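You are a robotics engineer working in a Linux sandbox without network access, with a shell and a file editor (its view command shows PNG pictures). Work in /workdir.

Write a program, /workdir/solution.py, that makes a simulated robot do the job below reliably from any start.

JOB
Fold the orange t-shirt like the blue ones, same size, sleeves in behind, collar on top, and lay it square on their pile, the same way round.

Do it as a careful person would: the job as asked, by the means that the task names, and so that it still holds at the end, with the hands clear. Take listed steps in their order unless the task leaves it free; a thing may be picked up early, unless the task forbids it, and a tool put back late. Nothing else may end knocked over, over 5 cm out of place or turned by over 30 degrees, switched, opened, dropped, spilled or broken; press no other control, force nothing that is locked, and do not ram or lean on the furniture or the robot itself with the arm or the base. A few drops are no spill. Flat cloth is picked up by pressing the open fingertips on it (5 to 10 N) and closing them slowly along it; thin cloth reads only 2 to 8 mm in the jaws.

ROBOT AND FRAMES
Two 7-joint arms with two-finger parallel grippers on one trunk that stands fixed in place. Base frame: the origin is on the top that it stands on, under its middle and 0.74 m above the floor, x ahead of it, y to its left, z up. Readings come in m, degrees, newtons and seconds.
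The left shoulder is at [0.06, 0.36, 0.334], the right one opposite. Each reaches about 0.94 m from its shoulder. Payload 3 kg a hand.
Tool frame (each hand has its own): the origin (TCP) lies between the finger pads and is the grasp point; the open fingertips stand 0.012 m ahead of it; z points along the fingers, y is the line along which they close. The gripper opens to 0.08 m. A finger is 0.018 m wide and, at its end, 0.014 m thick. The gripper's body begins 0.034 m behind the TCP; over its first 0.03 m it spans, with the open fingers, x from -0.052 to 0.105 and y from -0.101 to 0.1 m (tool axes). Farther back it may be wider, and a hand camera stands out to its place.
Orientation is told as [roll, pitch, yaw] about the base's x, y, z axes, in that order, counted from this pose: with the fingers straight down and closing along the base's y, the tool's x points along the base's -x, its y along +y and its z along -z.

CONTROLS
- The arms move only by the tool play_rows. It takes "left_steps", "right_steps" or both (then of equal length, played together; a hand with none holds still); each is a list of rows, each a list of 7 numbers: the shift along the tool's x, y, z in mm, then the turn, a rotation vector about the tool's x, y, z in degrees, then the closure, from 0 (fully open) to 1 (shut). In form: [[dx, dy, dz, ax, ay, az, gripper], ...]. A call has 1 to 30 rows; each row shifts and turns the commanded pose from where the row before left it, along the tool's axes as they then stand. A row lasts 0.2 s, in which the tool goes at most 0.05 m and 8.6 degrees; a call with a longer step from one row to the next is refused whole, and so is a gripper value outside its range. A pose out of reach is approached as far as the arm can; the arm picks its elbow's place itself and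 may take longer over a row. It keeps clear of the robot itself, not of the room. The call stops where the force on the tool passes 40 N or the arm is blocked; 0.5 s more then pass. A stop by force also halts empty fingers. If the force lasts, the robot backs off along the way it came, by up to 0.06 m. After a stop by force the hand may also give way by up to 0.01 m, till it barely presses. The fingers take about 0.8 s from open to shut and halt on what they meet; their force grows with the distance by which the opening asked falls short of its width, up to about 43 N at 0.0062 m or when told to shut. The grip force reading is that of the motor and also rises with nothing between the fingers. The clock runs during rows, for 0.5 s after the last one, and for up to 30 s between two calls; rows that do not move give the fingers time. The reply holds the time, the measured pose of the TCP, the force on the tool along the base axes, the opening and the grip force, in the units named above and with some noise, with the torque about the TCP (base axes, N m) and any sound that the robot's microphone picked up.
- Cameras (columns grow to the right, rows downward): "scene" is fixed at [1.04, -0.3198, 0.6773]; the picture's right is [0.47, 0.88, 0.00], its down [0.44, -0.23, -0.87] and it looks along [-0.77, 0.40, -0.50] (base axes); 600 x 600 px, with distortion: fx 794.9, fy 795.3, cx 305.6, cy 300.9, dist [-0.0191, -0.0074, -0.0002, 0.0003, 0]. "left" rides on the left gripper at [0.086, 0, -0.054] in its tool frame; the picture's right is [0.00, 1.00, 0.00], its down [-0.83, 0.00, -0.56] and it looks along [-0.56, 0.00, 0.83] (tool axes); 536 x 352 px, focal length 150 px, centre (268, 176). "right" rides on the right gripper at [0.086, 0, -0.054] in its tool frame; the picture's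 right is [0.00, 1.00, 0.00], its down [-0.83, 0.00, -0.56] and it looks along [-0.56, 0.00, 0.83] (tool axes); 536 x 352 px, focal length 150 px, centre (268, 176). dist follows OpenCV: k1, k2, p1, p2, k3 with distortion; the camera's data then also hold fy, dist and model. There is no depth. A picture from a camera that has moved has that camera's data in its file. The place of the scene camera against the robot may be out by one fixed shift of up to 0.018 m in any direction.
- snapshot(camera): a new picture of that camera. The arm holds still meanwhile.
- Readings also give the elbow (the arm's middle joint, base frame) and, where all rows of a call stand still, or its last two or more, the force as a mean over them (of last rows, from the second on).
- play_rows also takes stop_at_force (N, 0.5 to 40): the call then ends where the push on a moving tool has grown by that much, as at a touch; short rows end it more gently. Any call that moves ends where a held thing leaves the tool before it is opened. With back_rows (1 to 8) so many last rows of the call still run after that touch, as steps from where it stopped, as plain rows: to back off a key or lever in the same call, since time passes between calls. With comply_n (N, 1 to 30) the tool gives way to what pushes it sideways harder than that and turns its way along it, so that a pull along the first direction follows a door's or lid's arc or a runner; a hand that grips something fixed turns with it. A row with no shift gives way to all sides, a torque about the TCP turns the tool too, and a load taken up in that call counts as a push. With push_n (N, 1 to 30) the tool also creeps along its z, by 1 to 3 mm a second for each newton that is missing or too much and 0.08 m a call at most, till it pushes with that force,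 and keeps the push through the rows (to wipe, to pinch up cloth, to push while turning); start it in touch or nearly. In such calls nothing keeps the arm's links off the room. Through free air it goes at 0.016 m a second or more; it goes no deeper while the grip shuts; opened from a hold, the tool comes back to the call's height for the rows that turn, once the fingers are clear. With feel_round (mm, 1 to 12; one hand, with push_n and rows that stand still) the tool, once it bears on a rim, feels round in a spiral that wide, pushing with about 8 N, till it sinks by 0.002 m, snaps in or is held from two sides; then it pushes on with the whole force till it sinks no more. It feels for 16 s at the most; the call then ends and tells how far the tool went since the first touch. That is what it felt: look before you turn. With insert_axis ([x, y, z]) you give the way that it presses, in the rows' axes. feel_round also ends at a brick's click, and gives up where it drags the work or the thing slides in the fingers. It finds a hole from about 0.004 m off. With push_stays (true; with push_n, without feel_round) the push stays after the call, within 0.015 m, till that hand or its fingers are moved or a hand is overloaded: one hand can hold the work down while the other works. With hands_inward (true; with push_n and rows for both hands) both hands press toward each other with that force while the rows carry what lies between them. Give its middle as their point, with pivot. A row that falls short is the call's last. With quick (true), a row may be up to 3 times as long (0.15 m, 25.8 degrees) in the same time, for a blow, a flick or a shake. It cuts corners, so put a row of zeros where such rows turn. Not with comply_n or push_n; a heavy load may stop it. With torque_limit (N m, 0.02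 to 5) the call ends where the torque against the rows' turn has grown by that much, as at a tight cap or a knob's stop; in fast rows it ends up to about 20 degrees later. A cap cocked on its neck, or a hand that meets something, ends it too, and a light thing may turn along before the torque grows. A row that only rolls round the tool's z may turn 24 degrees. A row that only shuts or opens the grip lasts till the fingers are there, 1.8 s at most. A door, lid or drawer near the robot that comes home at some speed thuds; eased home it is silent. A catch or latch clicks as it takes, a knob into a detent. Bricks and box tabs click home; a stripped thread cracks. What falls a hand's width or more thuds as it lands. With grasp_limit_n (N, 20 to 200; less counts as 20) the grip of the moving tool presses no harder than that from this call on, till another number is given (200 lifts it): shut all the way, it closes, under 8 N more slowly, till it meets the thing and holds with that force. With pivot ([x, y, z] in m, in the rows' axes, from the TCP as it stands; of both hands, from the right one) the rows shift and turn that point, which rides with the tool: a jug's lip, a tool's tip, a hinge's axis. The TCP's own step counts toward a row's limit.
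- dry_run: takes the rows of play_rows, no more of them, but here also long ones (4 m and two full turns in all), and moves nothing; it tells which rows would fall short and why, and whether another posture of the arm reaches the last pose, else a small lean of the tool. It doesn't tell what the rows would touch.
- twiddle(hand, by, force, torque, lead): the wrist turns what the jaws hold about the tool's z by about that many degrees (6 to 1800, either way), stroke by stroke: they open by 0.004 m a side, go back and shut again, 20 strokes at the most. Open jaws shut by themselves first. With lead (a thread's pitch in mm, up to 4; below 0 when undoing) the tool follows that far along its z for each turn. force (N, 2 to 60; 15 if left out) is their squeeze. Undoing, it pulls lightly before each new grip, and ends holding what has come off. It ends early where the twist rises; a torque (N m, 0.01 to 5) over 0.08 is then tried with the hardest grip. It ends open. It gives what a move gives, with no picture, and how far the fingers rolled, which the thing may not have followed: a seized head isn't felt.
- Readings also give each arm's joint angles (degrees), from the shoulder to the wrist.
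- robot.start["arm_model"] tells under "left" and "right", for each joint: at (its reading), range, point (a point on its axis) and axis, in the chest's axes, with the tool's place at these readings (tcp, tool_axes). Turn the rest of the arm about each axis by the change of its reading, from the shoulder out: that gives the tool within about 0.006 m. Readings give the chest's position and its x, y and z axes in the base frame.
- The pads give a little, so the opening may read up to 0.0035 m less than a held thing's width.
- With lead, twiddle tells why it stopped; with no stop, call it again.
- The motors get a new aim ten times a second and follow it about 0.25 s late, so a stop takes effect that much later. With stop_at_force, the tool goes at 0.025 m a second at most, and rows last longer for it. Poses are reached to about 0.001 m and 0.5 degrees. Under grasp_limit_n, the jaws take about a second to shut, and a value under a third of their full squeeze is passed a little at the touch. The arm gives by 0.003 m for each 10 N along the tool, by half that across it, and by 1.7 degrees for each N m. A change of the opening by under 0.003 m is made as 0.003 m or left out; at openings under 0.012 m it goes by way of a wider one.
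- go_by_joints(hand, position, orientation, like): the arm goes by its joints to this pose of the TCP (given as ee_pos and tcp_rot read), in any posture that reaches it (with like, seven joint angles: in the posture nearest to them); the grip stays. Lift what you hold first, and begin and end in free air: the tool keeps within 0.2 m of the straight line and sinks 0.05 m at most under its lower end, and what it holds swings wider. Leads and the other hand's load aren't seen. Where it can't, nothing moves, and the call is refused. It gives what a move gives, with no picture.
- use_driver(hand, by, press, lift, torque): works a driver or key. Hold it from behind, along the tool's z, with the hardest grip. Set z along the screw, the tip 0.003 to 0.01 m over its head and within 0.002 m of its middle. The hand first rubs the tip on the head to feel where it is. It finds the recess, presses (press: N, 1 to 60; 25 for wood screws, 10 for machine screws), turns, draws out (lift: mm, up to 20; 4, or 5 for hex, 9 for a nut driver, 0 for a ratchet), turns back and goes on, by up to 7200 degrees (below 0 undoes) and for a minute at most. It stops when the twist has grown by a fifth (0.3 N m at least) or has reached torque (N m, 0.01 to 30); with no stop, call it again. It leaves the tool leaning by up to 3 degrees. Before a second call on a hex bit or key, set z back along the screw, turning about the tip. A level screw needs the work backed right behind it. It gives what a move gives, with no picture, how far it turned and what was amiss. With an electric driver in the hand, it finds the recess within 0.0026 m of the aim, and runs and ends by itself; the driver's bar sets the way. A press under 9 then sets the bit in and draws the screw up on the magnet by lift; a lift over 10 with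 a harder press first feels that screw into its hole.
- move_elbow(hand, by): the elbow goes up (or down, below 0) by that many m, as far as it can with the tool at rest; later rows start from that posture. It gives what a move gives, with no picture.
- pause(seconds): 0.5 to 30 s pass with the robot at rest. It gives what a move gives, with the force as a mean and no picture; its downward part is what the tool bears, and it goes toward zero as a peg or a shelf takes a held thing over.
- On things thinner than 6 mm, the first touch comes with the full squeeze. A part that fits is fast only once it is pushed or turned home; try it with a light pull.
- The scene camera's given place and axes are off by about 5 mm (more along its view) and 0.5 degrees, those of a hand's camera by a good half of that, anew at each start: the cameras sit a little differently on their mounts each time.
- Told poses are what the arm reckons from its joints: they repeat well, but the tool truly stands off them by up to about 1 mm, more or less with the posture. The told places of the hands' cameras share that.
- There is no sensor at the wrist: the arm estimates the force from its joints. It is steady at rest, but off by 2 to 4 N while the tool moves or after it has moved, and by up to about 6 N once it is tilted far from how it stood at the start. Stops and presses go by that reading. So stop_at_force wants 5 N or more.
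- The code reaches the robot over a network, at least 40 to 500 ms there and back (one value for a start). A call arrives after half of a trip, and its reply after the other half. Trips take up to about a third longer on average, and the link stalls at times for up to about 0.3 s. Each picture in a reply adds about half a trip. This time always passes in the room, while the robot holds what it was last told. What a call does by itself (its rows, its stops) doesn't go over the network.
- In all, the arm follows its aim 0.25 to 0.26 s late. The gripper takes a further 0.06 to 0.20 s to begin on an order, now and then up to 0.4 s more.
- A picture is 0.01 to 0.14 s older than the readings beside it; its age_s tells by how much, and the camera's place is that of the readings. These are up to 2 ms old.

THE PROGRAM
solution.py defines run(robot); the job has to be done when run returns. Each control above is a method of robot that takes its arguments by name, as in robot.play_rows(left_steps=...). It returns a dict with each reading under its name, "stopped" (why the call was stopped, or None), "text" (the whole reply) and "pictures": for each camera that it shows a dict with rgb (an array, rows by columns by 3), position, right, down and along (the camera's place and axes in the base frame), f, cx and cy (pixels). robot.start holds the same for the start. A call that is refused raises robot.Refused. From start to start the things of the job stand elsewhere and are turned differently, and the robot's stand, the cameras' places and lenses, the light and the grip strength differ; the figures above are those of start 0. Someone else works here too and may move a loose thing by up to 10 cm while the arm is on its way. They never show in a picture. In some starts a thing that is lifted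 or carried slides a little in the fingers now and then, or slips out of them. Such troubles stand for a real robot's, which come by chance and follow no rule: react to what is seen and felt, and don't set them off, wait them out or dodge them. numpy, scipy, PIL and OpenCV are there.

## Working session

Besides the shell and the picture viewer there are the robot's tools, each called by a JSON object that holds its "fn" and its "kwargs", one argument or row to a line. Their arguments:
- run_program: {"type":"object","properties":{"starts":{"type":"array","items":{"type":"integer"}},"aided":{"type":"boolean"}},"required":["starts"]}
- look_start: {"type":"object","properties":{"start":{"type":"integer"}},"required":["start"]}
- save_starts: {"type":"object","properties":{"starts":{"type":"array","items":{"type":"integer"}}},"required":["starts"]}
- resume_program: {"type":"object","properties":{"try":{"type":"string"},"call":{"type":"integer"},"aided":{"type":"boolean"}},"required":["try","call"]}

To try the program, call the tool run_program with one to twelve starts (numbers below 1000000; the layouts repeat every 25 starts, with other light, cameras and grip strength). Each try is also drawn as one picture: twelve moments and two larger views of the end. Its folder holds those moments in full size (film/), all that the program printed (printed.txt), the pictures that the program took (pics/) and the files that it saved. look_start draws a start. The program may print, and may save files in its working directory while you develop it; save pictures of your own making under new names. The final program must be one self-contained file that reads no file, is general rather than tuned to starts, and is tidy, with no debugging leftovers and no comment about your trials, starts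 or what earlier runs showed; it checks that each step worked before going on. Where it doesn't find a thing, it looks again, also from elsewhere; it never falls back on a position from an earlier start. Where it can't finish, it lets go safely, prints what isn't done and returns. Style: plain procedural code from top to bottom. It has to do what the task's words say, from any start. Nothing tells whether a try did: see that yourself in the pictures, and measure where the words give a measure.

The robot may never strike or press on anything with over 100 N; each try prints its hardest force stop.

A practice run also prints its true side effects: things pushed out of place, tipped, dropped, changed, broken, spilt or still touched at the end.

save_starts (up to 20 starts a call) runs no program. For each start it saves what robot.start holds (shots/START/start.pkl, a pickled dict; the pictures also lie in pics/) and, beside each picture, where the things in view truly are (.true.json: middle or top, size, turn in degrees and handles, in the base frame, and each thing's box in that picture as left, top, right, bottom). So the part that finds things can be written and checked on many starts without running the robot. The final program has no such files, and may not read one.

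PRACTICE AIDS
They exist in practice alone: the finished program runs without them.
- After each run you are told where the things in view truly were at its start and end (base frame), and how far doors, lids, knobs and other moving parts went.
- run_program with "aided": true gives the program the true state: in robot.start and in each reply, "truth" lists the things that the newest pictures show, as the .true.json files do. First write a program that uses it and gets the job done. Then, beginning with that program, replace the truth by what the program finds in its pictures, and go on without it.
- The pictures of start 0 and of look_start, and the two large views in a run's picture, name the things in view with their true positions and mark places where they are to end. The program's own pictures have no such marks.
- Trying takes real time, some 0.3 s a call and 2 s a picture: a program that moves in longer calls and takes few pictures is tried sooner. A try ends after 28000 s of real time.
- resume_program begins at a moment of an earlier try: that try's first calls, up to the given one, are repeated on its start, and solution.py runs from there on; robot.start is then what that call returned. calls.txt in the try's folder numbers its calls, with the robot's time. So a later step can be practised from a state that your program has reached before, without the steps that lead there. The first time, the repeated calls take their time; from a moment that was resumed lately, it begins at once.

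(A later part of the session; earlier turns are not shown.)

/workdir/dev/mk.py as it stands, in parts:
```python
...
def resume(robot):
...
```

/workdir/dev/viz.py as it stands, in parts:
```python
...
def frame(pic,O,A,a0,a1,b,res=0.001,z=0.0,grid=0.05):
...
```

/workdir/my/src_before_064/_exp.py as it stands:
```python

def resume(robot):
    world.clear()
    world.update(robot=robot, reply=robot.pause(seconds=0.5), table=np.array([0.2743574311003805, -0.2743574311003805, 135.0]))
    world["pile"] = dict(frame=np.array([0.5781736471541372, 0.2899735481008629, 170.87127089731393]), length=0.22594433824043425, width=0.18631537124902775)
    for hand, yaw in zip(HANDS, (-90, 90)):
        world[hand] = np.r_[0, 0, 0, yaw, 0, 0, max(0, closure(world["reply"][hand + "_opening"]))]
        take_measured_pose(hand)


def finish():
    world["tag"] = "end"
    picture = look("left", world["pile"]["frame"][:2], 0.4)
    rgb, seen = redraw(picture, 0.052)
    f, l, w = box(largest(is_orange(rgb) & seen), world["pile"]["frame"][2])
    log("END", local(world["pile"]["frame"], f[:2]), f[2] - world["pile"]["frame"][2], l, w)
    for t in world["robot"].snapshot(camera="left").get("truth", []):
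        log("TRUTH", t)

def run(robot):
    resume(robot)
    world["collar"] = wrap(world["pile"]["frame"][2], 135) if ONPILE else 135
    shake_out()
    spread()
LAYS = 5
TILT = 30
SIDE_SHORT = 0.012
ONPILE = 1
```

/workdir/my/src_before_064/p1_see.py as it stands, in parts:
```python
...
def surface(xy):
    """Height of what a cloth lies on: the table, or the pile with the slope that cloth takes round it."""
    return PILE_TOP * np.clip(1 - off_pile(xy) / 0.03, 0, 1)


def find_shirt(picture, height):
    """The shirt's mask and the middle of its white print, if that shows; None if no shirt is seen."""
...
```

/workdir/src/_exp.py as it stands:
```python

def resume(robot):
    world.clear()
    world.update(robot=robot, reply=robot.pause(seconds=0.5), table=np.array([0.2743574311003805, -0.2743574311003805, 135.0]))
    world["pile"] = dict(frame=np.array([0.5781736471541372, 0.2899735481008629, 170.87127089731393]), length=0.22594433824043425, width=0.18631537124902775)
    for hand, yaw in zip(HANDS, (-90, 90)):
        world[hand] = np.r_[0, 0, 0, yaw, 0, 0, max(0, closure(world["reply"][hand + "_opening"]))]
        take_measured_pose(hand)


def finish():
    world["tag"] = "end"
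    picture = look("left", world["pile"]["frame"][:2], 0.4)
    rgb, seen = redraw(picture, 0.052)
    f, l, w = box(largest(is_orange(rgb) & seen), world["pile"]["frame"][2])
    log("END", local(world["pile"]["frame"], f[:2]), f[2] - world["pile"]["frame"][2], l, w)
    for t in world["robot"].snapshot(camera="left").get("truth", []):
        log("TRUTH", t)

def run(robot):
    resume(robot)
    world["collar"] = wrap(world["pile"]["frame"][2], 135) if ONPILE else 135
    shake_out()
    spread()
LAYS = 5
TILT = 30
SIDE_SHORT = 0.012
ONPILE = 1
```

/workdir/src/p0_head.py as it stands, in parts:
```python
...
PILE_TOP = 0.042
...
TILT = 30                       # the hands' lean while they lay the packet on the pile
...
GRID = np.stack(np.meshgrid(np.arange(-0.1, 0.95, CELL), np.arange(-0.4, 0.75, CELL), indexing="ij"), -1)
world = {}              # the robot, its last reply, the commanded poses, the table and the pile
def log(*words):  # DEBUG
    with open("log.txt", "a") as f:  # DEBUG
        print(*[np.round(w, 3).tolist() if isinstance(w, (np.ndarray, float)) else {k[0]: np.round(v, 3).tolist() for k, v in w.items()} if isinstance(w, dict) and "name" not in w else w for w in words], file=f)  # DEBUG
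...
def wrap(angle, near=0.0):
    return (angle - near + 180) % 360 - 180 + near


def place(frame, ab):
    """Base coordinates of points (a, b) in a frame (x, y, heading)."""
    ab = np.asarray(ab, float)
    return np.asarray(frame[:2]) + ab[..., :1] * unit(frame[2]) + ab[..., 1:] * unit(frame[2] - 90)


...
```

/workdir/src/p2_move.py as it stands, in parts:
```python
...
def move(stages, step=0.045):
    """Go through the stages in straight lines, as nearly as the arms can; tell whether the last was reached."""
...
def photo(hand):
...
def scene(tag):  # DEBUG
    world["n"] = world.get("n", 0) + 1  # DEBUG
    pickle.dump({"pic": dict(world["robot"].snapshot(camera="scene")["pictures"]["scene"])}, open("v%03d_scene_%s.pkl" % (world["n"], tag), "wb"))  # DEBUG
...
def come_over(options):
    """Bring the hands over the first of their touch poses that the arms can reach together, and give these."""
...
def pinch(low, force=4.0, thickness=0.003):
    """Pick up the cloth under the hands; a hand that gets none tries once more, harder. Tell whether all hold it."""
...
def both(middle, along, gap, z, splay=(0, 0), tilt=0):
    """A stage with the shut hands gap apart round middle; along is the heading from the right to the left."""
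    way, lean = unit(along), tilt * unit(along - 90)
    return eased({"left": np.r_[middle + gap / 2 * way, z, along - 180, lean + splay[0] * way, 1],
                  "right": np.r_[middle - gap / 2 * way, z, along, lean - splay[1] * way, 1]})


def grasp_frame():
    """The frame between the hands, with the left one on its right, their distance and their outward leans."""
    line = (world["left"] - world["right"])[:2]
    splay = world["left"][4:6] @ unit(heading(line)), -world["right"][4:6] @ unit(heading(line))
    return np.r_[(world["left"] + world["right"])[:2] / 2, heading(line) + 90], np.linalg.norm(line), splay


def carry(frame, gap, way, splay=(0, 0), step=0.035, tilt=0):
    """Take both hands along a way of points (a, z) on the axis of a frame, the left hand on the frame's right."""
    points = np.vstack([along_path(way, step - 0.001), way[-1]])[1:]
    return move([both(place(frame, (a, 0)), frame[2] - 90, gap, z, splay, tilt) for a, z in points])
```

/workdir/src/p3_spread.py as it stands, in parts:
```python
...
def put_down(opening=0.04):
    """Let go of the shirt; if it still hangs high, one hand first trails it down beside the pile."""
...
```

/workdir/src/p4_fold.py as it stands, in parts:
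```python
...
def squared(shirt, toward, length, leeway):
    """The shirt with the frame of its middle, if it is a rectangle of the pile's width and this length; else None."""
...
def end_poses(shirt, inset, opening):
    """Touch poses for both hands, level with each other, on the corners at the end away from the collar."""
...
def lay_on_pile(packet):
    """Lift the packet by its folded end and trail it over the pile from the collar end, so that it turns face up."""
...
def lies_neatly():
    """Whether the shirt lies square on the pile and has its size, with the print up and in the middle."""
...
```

View /workdir/my/a.png

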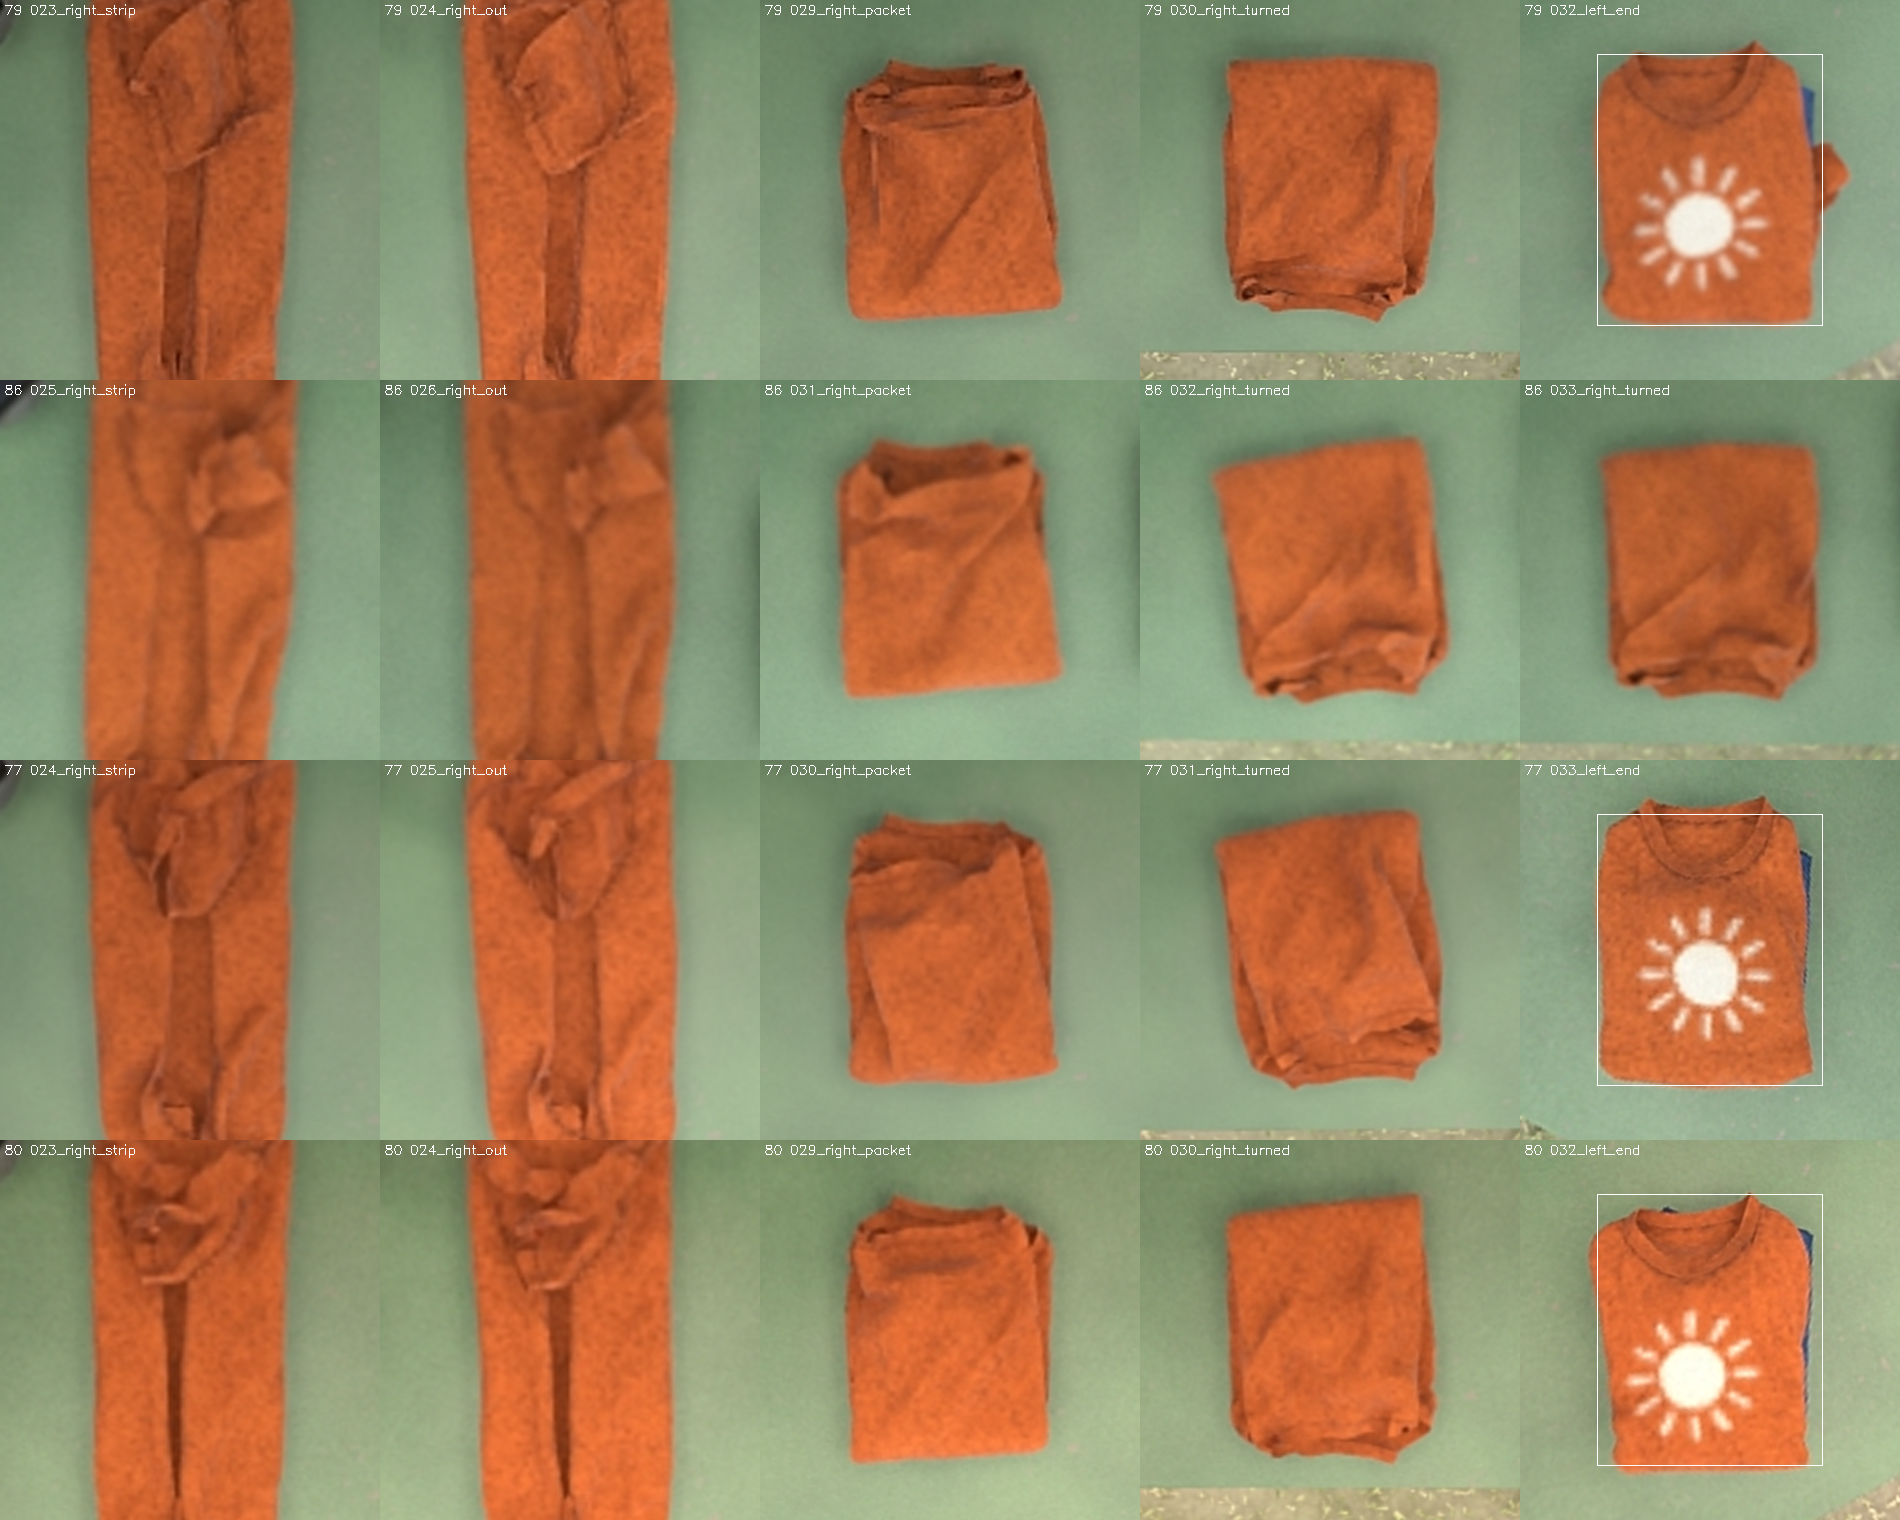

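```bash
cd /workdir; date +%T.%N; sleep 3; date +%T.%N; cat src/x13.py; cat src/x14.py; sed -n 250,281p runs/065_start79/log.txt | cut -c1-330
```

```text
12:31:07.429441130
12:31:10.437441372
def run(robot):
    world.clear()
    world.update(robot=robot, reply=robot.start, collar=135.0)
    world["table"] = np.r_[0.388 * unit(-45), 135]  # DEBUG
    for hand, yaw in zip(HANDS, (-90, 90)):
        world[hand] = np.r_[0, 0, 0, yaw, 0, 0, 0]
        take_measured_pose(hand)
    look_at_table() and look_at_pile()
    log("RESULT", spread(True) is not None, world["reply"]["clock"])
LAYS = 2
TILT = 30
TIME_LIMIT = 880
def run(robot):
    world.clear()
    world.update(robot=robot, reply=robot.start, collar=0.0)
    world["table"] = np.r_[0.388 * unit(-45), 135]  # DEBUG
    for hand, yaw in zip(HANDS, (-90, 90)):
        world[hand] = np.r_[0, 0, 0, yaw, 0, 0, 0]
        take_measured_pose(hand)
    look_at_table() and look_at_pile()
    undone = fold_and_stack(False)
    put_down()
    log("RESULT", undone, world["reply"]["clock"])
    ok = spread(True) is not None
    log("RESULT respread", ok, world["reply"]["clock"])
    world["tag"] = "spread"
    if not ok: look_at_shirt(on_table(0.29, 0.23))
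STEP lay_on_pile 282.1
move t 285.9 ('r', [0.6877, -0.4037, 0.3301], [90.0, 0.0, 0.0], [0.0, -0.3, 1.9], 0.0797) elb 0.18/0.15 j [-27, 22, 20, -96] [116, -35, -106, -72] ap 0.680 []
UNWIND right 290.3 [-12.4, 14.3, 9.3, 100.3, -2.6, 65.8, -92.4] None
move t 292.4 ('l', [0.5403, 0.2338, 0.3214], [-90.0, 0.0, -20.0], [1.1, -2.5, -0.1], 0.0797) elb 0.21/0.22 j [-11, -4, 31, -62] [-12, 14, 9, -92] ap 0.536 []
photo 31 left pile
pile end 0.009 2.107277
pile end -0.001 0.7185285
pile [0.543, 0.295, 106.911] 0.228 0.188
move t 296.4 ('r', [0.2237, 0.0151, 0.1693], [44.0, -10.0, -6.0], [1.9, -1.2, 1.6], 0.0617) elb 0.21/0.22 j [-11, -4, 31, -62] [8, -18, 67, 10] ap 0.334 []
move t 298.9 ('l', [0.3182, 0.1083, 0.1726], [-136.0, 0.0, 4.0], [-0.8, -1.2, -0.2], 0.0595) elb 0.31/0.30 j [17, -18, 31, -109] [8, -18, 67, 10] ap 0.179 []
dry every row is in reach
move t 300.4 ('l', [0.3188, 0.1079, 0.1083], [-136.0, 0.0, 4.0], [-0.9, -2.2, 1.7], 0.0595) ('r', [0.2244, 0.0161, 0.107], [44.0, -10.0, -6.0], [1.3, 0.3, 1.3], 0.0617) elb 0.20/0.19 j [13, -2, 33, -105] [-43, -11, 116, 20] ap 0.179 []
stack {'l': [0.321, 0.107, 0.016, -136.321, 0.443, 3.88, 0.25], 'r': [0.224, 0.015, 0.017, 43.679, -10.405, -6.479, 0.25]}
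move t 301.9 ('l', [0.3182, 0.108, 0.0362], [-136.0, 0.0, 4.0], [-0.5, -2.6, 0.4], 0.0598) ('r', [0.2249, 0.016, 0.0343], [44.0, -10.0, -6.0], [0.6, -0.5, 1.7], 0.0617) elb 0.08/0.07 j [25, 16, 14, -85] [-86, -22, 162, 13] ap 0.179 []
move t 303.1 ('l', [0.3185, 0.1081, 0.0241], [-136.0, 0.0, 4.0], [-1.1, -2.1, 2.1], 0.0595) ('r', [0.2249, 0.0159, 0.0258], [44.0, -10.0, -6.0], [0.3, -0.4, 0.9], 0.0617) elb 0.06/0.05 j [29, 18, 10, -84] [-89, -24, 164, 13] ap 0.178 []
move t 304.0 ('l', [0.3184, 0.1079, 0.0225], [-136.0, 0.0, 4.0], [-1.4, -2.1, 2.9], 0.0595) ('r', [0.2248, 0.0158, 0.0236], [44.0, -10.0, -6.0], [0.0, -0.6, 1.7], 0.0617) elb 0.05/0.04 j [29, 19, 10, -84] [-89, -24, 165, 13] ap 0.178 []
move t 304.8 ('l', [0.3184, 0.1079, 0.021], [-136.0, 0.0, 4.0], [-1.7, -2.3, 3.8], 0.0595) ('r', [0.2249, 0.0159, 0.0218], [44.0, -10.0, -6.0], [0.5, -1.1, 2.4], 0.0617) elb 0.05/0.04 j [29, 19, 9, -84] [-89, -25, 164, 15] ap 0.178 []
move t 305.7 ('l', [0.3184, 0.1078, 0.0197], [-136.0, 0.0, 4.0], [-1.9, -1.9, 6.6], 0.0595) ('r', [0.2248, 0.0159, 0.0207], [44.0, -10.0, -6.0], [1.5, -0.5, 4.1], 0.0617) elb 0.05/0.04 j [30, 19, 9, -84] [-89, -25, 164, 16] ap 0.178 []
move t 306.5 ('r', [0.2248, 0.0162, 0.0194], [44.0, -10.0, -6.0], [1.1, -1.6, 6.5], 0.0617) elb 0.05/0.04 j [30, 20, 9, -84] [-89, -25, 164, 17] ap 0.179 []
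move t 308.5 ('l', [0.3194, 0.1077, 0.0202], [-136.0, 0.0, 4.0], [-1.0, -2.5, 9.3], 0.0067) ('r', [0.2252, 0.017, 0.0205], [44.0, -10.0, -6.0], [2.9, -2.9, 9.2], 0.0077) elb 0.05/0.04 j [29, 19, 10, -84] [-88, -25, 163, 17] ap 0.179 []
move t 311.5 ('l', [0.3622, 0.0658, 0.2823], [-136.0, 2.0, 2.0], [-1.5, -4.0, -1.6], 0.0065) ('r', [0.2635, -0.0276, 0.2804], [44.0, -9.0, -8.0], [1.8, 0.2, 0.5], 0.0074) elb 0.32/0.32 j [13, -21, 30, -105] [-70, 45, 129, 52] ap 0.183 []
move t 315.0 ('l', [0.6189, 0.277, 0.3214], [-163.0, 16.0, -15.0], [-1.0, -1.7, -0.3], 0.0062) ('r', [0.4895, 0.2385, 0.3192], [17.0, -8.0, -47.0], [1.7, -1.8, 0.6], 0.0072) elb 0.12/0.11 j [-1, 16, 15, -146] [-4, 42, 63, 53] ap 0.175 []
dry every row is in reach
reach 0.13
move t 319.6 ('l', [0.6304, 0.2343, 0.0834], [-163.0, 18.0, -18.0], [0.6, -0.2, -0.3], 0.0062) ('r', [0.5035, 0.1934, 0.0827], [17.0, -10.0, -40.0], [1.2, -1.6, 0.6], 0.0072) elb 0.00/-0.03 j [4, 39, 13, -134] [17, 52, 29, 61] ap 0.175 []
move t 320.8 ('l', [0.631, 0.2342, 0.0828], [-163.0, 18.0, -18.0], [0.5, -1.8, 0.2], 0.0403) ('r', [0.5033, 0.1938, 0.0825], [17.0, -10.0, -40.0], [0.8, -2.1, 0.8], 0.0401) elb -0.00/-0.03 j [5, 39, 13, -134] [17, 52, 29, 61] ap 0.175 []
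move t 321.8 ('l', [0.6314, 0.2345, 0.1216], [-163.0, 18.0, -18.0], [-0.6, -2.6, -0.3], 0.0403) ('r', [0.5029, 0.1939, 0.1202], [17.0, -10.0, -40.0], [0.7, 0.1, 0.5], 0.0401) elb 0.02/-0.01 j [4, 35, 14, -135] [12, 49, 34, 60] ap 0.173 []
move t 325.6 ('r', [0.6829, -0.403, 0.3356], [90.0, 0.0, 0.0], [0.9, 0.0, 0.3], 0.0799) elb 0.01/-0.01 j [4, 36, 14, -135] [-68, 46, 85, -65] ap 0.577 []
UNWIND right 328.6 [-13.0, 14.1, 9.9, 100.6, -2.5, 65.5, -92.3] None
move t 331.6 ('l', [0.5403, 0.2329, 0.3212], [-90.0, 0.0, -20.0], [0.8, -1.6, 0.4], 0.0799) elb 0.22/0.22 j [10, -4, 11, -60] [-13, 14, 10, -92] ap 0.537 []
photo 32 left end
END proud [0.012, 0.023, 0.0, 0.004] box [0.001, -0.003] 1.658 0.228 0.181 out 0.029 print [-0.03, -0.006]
```

```bash
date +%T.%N; cd /workdir; cat runs/065_start86/log.txt | grep -n "STEP\|END\|RESULT\|sleeve\|edges"; cat runs/065_start75/log.txt | grep -n "STEP\|END\|RESULT\|sleeve\|edges\|more\|rough\|near half"
```

```text
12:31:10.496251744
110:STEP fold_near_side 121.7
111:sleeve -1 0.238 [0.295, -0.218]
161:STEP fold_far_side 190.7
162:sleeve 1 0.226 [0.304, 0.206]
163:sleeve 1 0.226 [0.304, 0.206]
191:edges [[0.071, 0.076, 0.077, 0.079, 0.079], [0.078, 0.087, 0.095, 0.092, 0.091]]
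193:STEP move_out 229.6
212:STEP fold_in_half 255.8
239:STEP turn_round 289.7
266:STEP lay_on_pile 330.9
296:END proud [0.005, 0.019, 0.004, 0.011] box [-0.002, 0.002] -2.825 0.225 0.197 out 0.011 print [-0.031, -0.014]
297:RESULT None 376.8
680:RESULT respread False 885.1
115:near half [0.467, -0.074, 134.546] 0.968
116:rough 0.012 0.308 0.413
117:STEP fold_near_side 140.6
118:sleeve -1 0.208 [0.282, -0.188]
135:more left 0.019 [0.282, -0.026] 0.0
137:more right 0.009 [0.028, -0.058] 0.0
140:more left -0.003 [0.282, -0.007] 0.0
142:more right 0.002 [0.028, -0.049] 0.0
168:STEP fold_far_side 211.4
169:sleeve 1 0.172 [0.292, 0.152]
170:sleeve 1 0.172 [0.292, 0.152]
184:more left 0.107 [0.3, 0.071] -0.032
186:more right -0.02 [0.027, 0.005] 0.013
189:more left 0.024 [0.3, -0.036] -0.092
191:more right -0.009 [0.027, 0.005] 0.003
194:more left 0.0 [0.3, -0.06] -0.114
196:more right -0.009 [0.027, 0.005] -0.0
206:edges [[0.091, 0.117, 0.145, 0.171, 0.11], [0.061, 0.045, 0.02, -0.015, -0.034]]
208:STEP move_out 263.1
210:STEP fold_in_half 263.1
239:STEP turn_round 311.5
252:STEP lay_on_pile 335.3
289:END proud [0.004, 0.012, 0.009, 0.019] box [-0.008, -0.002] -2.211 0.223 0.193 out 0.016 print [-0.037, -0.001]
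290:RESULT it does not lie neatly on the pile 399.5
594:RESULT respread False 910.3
```

```bash
cd /workdir; cp -r src my/src_before_066; cat > src/x15.py <<'EOF'
def views(tag):
    scene(tag)
    world["tag"] = "raw_" + tag
    photo("left"); photo("right")


def run(robot):
    resume(robot)
    world["collar"] = -47
    shirt = find_shirt(photo("right"), surface(GRID) + 0.015)
    packet = squared(shirt, -47, world["pile"]["length"] - 0.025, 0.025)
    low = come_over(end_poses(packet, 0.007, 0.06))
    pinch(low, 6.0, 0.008)
    fold, gap, splay = grasp_frame()
    gap += 0.004
    carry(fold, gap, [(0, 0.02), (0, 0.08), (-0.04, 0.17)], splay, 0.045)
    views("half")
    carry(fold, gap, [(-0.04, 0.17), (-0.06, 0.28)], splay, 0.045)
    views("up")
    pile = world["pile"]["frame"].copy()
    pile[2] = world["collar"] = wrap(pile[2], world["table"][2])
    start, goal = np.r_[grasp_frame()[0], 0], np.r_[place(pile, (-0.04, 0)), pile[2], TILT]
    move([both(frame[:2], frame[2] - 90, gap, 0.32, splay, frame[3]) for frame in np.linspace(start, goal, 9)])
    views("over")
    reach = 0.13
    way = np.array([(-0.04, 0.275), (reach - 0.005, 0.255), (reach, 0.225), (min(reach - 0.01, 0.095), 0.18),
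                    (0.025, 0.1175), (-0.045, 0.055), (-0.085, 0.03)]) + [0, PILE_TOP]
    carry(pile, gap, way[:3], splay, tilt=TILT)
    views("touch")
    carry(pile, gap, way[2:5], splay, tilt=TILT)
    views("mid")
    carry(pile, gap, way[4:], splay, tilt=TILT)
    put_down()
    log("RESULT", lies_neatly())
    scene("end")
EOF
python3 dev/mk.py 065_start79 turned x15.py
```

```text
1307 ../solution.py
/workdir/runs/065_start79/v030_right_turned.pkl call 188
```

{"fn": "resume_program", "kwargs": {
  "try": "065_start79",
  "call": 188
}}

```text
start 79: the program ran to its end; ended at 328 s after 41 calls; force stops 0; side effects: none; picture: runs/066_start79/film.png
truly, at the start (base frame, m): orange t-shirt middle [0.372, 0.044, 0.026], its own corners (two of the hem, then the upper outer ends) [[0.368, 0.062, 0.001], [0.339, 0.002, 0.001], [0.322, -0.036, 0.005], [0.396, 0.14, 0.001]], the middle of its top edge [0.277, -0.021, 0.001], 24% lying open; folded blue t-shirt middle [0.542, 0.295, 0.031], turned 17.0 degrees; folded blue t-shirt middle [0.544, 0.303, 0.01], turned 14.0 degrees
truly, at the end (base frame, m): orange t-shirt middle [0.548, 0.277, 0.058], its own corners (two of the hem, then the upper outer ends) [[0.516, 0.373, 0.057], [0.561, 0.366, 0.052], [0.553, 0.295, 0.067], [0.594, 0.299, 0.06]], the middle of its top edge [0.501, 0.39, 0.045], 25% lying open; folded blue t-shirt middle [0.542, 0.295, 0.031], turned 17.0 degrees; folded blue t-shirt middle [0.544, 0.303, 0.01], turned 14.0 degrees
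```

```bash
cd /workdir; d=$(ls -d runs/066*); ls $d; grep "END\|RESULT" $d/log.txt; FLOW=1 python3 dev/close.py 066 "raw" 640 2
```

```text
calls.txt
film
film.png
log.txt
pics
printed.txt
solution.py
v001_right_.pkl
v002_scene_half.pkl
v003_left_raw_half.pkl
v004_right_raw_half.pkl
v005_scene_up.pkl
v006_left_raw_up.pkl
v007_right_raw_up.pkl
v008_scene_over.pkl
v009_left_raw_over.pkl
v010_right_raw_over.pkl
v011_scene_touch.pkl
v012_left_raw_touch.pkl
v013_right_raw_touch.pkl
v014_scene_mid.pkl
v015_left_raw_mid.pkl
v016_right_raw_mid.pkl
v017_left_end.pkl
v018_scene_end.pkl
END proud [-0.003, -0.005, 0.005, -0.001] box [-0.006, -0.002] -0.914 0.222 0.176 out 0.007 print [-0.041, -0.004]
RESULT True
```

View /workdir/my/a.png

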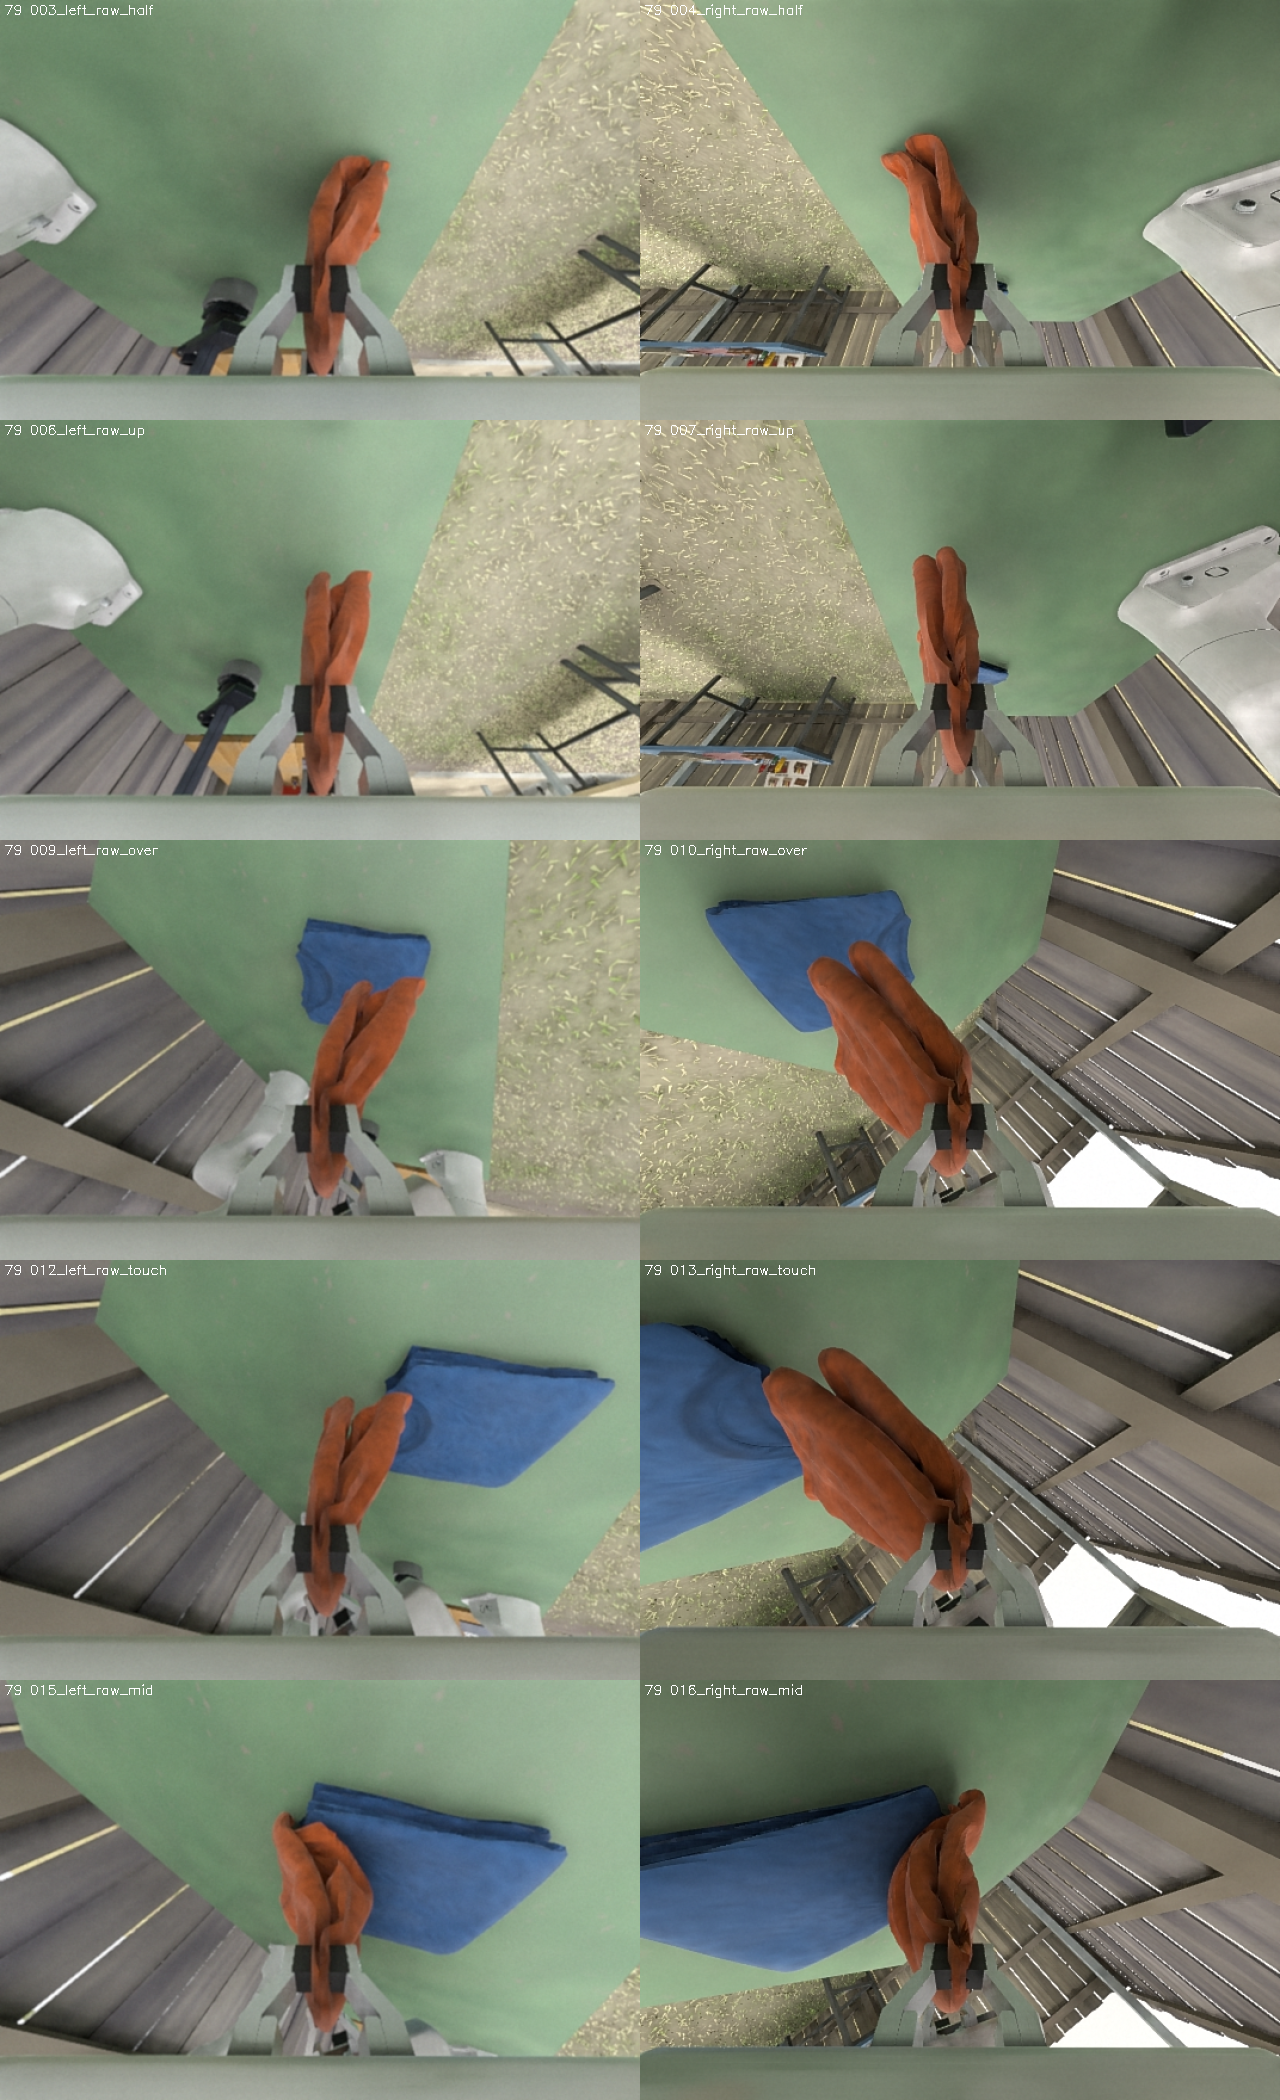

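```bash
cd /workdir; cat > src/x16.py <<'EOF'
def run(robot):
    resume(robot)
    world["collar"] = -47
    shirt = find_shirt(photo("right"), surface(GRID) + 0.015)
    packet = squared(shirt, -47, world["pile"]["length"] - 0.025, 0.025)
    log("RESULT", lay_on_pile(packet) is not None)
    scene("end")
EOF
python3 dev/mk.py 065_start79 turned x16.py
```

```text
1279 ../solution.py
/workdir/runs/065_start79/v030_right_turned.pkl call 188
```

{"fn": "resume_program", "kwargs": {
  "try": "065_start79",
  "call": 188
}}

```text
start 79: the program ran to its end; ended at 334 s after 28 calls; force stops 0; side effects: none; picture: runs/067_start79/film.png
truly, at the start (base frame, m): orange t-shirt middle [0.372, 0.044, 0.026], its own corners (two of the hem, then the upper outer ends) [[0.368, 0.062, 0.001], [0.339, 0.002, 0.001], [0.322, -0.036, 0.005], [0.396, 0.14, 0.001]], the middle of its top edge [0.277, -0.021, 0.001], 24% lying open; folded blue t-shirt middle [0.542, 0.295, 0.031], turned 17.0 degrees; folded blue t-shirt middle [0.544, 0.303, 0.01], turned 14.0 degrees
truly, at the end (base frame, m): orange t-shirt middle [0.545, 0.277, 0.058], its own corners (two of the hem, then the upper outer ends) [[0.507, 0.366, 0.05], [0.561, 0.36, 0.049], [0.55, 0.3, 0.065], [0.593, 0.297, 0.059]], the middle of its top edge [0.496, 0.39, 0.043], 26% lying open; folded blue t-shirt middle [0.542, 0.295, 0.031], turned 17.0 degrees; folded blue t-shirt middle [0.544, 0.303, 0.01], turned 14.0 degrees
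```

```bash
cd /workdir; d=$(ls -d runs/067*); grep "END\|RESULT\|stack" $d/log.txt; FLOW=1 CROP=200,560,150,480 python3 dev/close.py 066 "scene" 500 3
```

```text
stack {'l': [0.318, 0.112, 0.016, -134.131, 0.295, 3.894, 0.25], 'r': [0.225, 0.016, 0.017, 45.869, -10.15, -6.872, 0.25]}
END proud [0.002, -0.008, 0.003, 0.002] box [-0.006, -0.005] 1.037 0.222 0.177 out 0.01 print [-0.038, -0.005]
RESULT True
```

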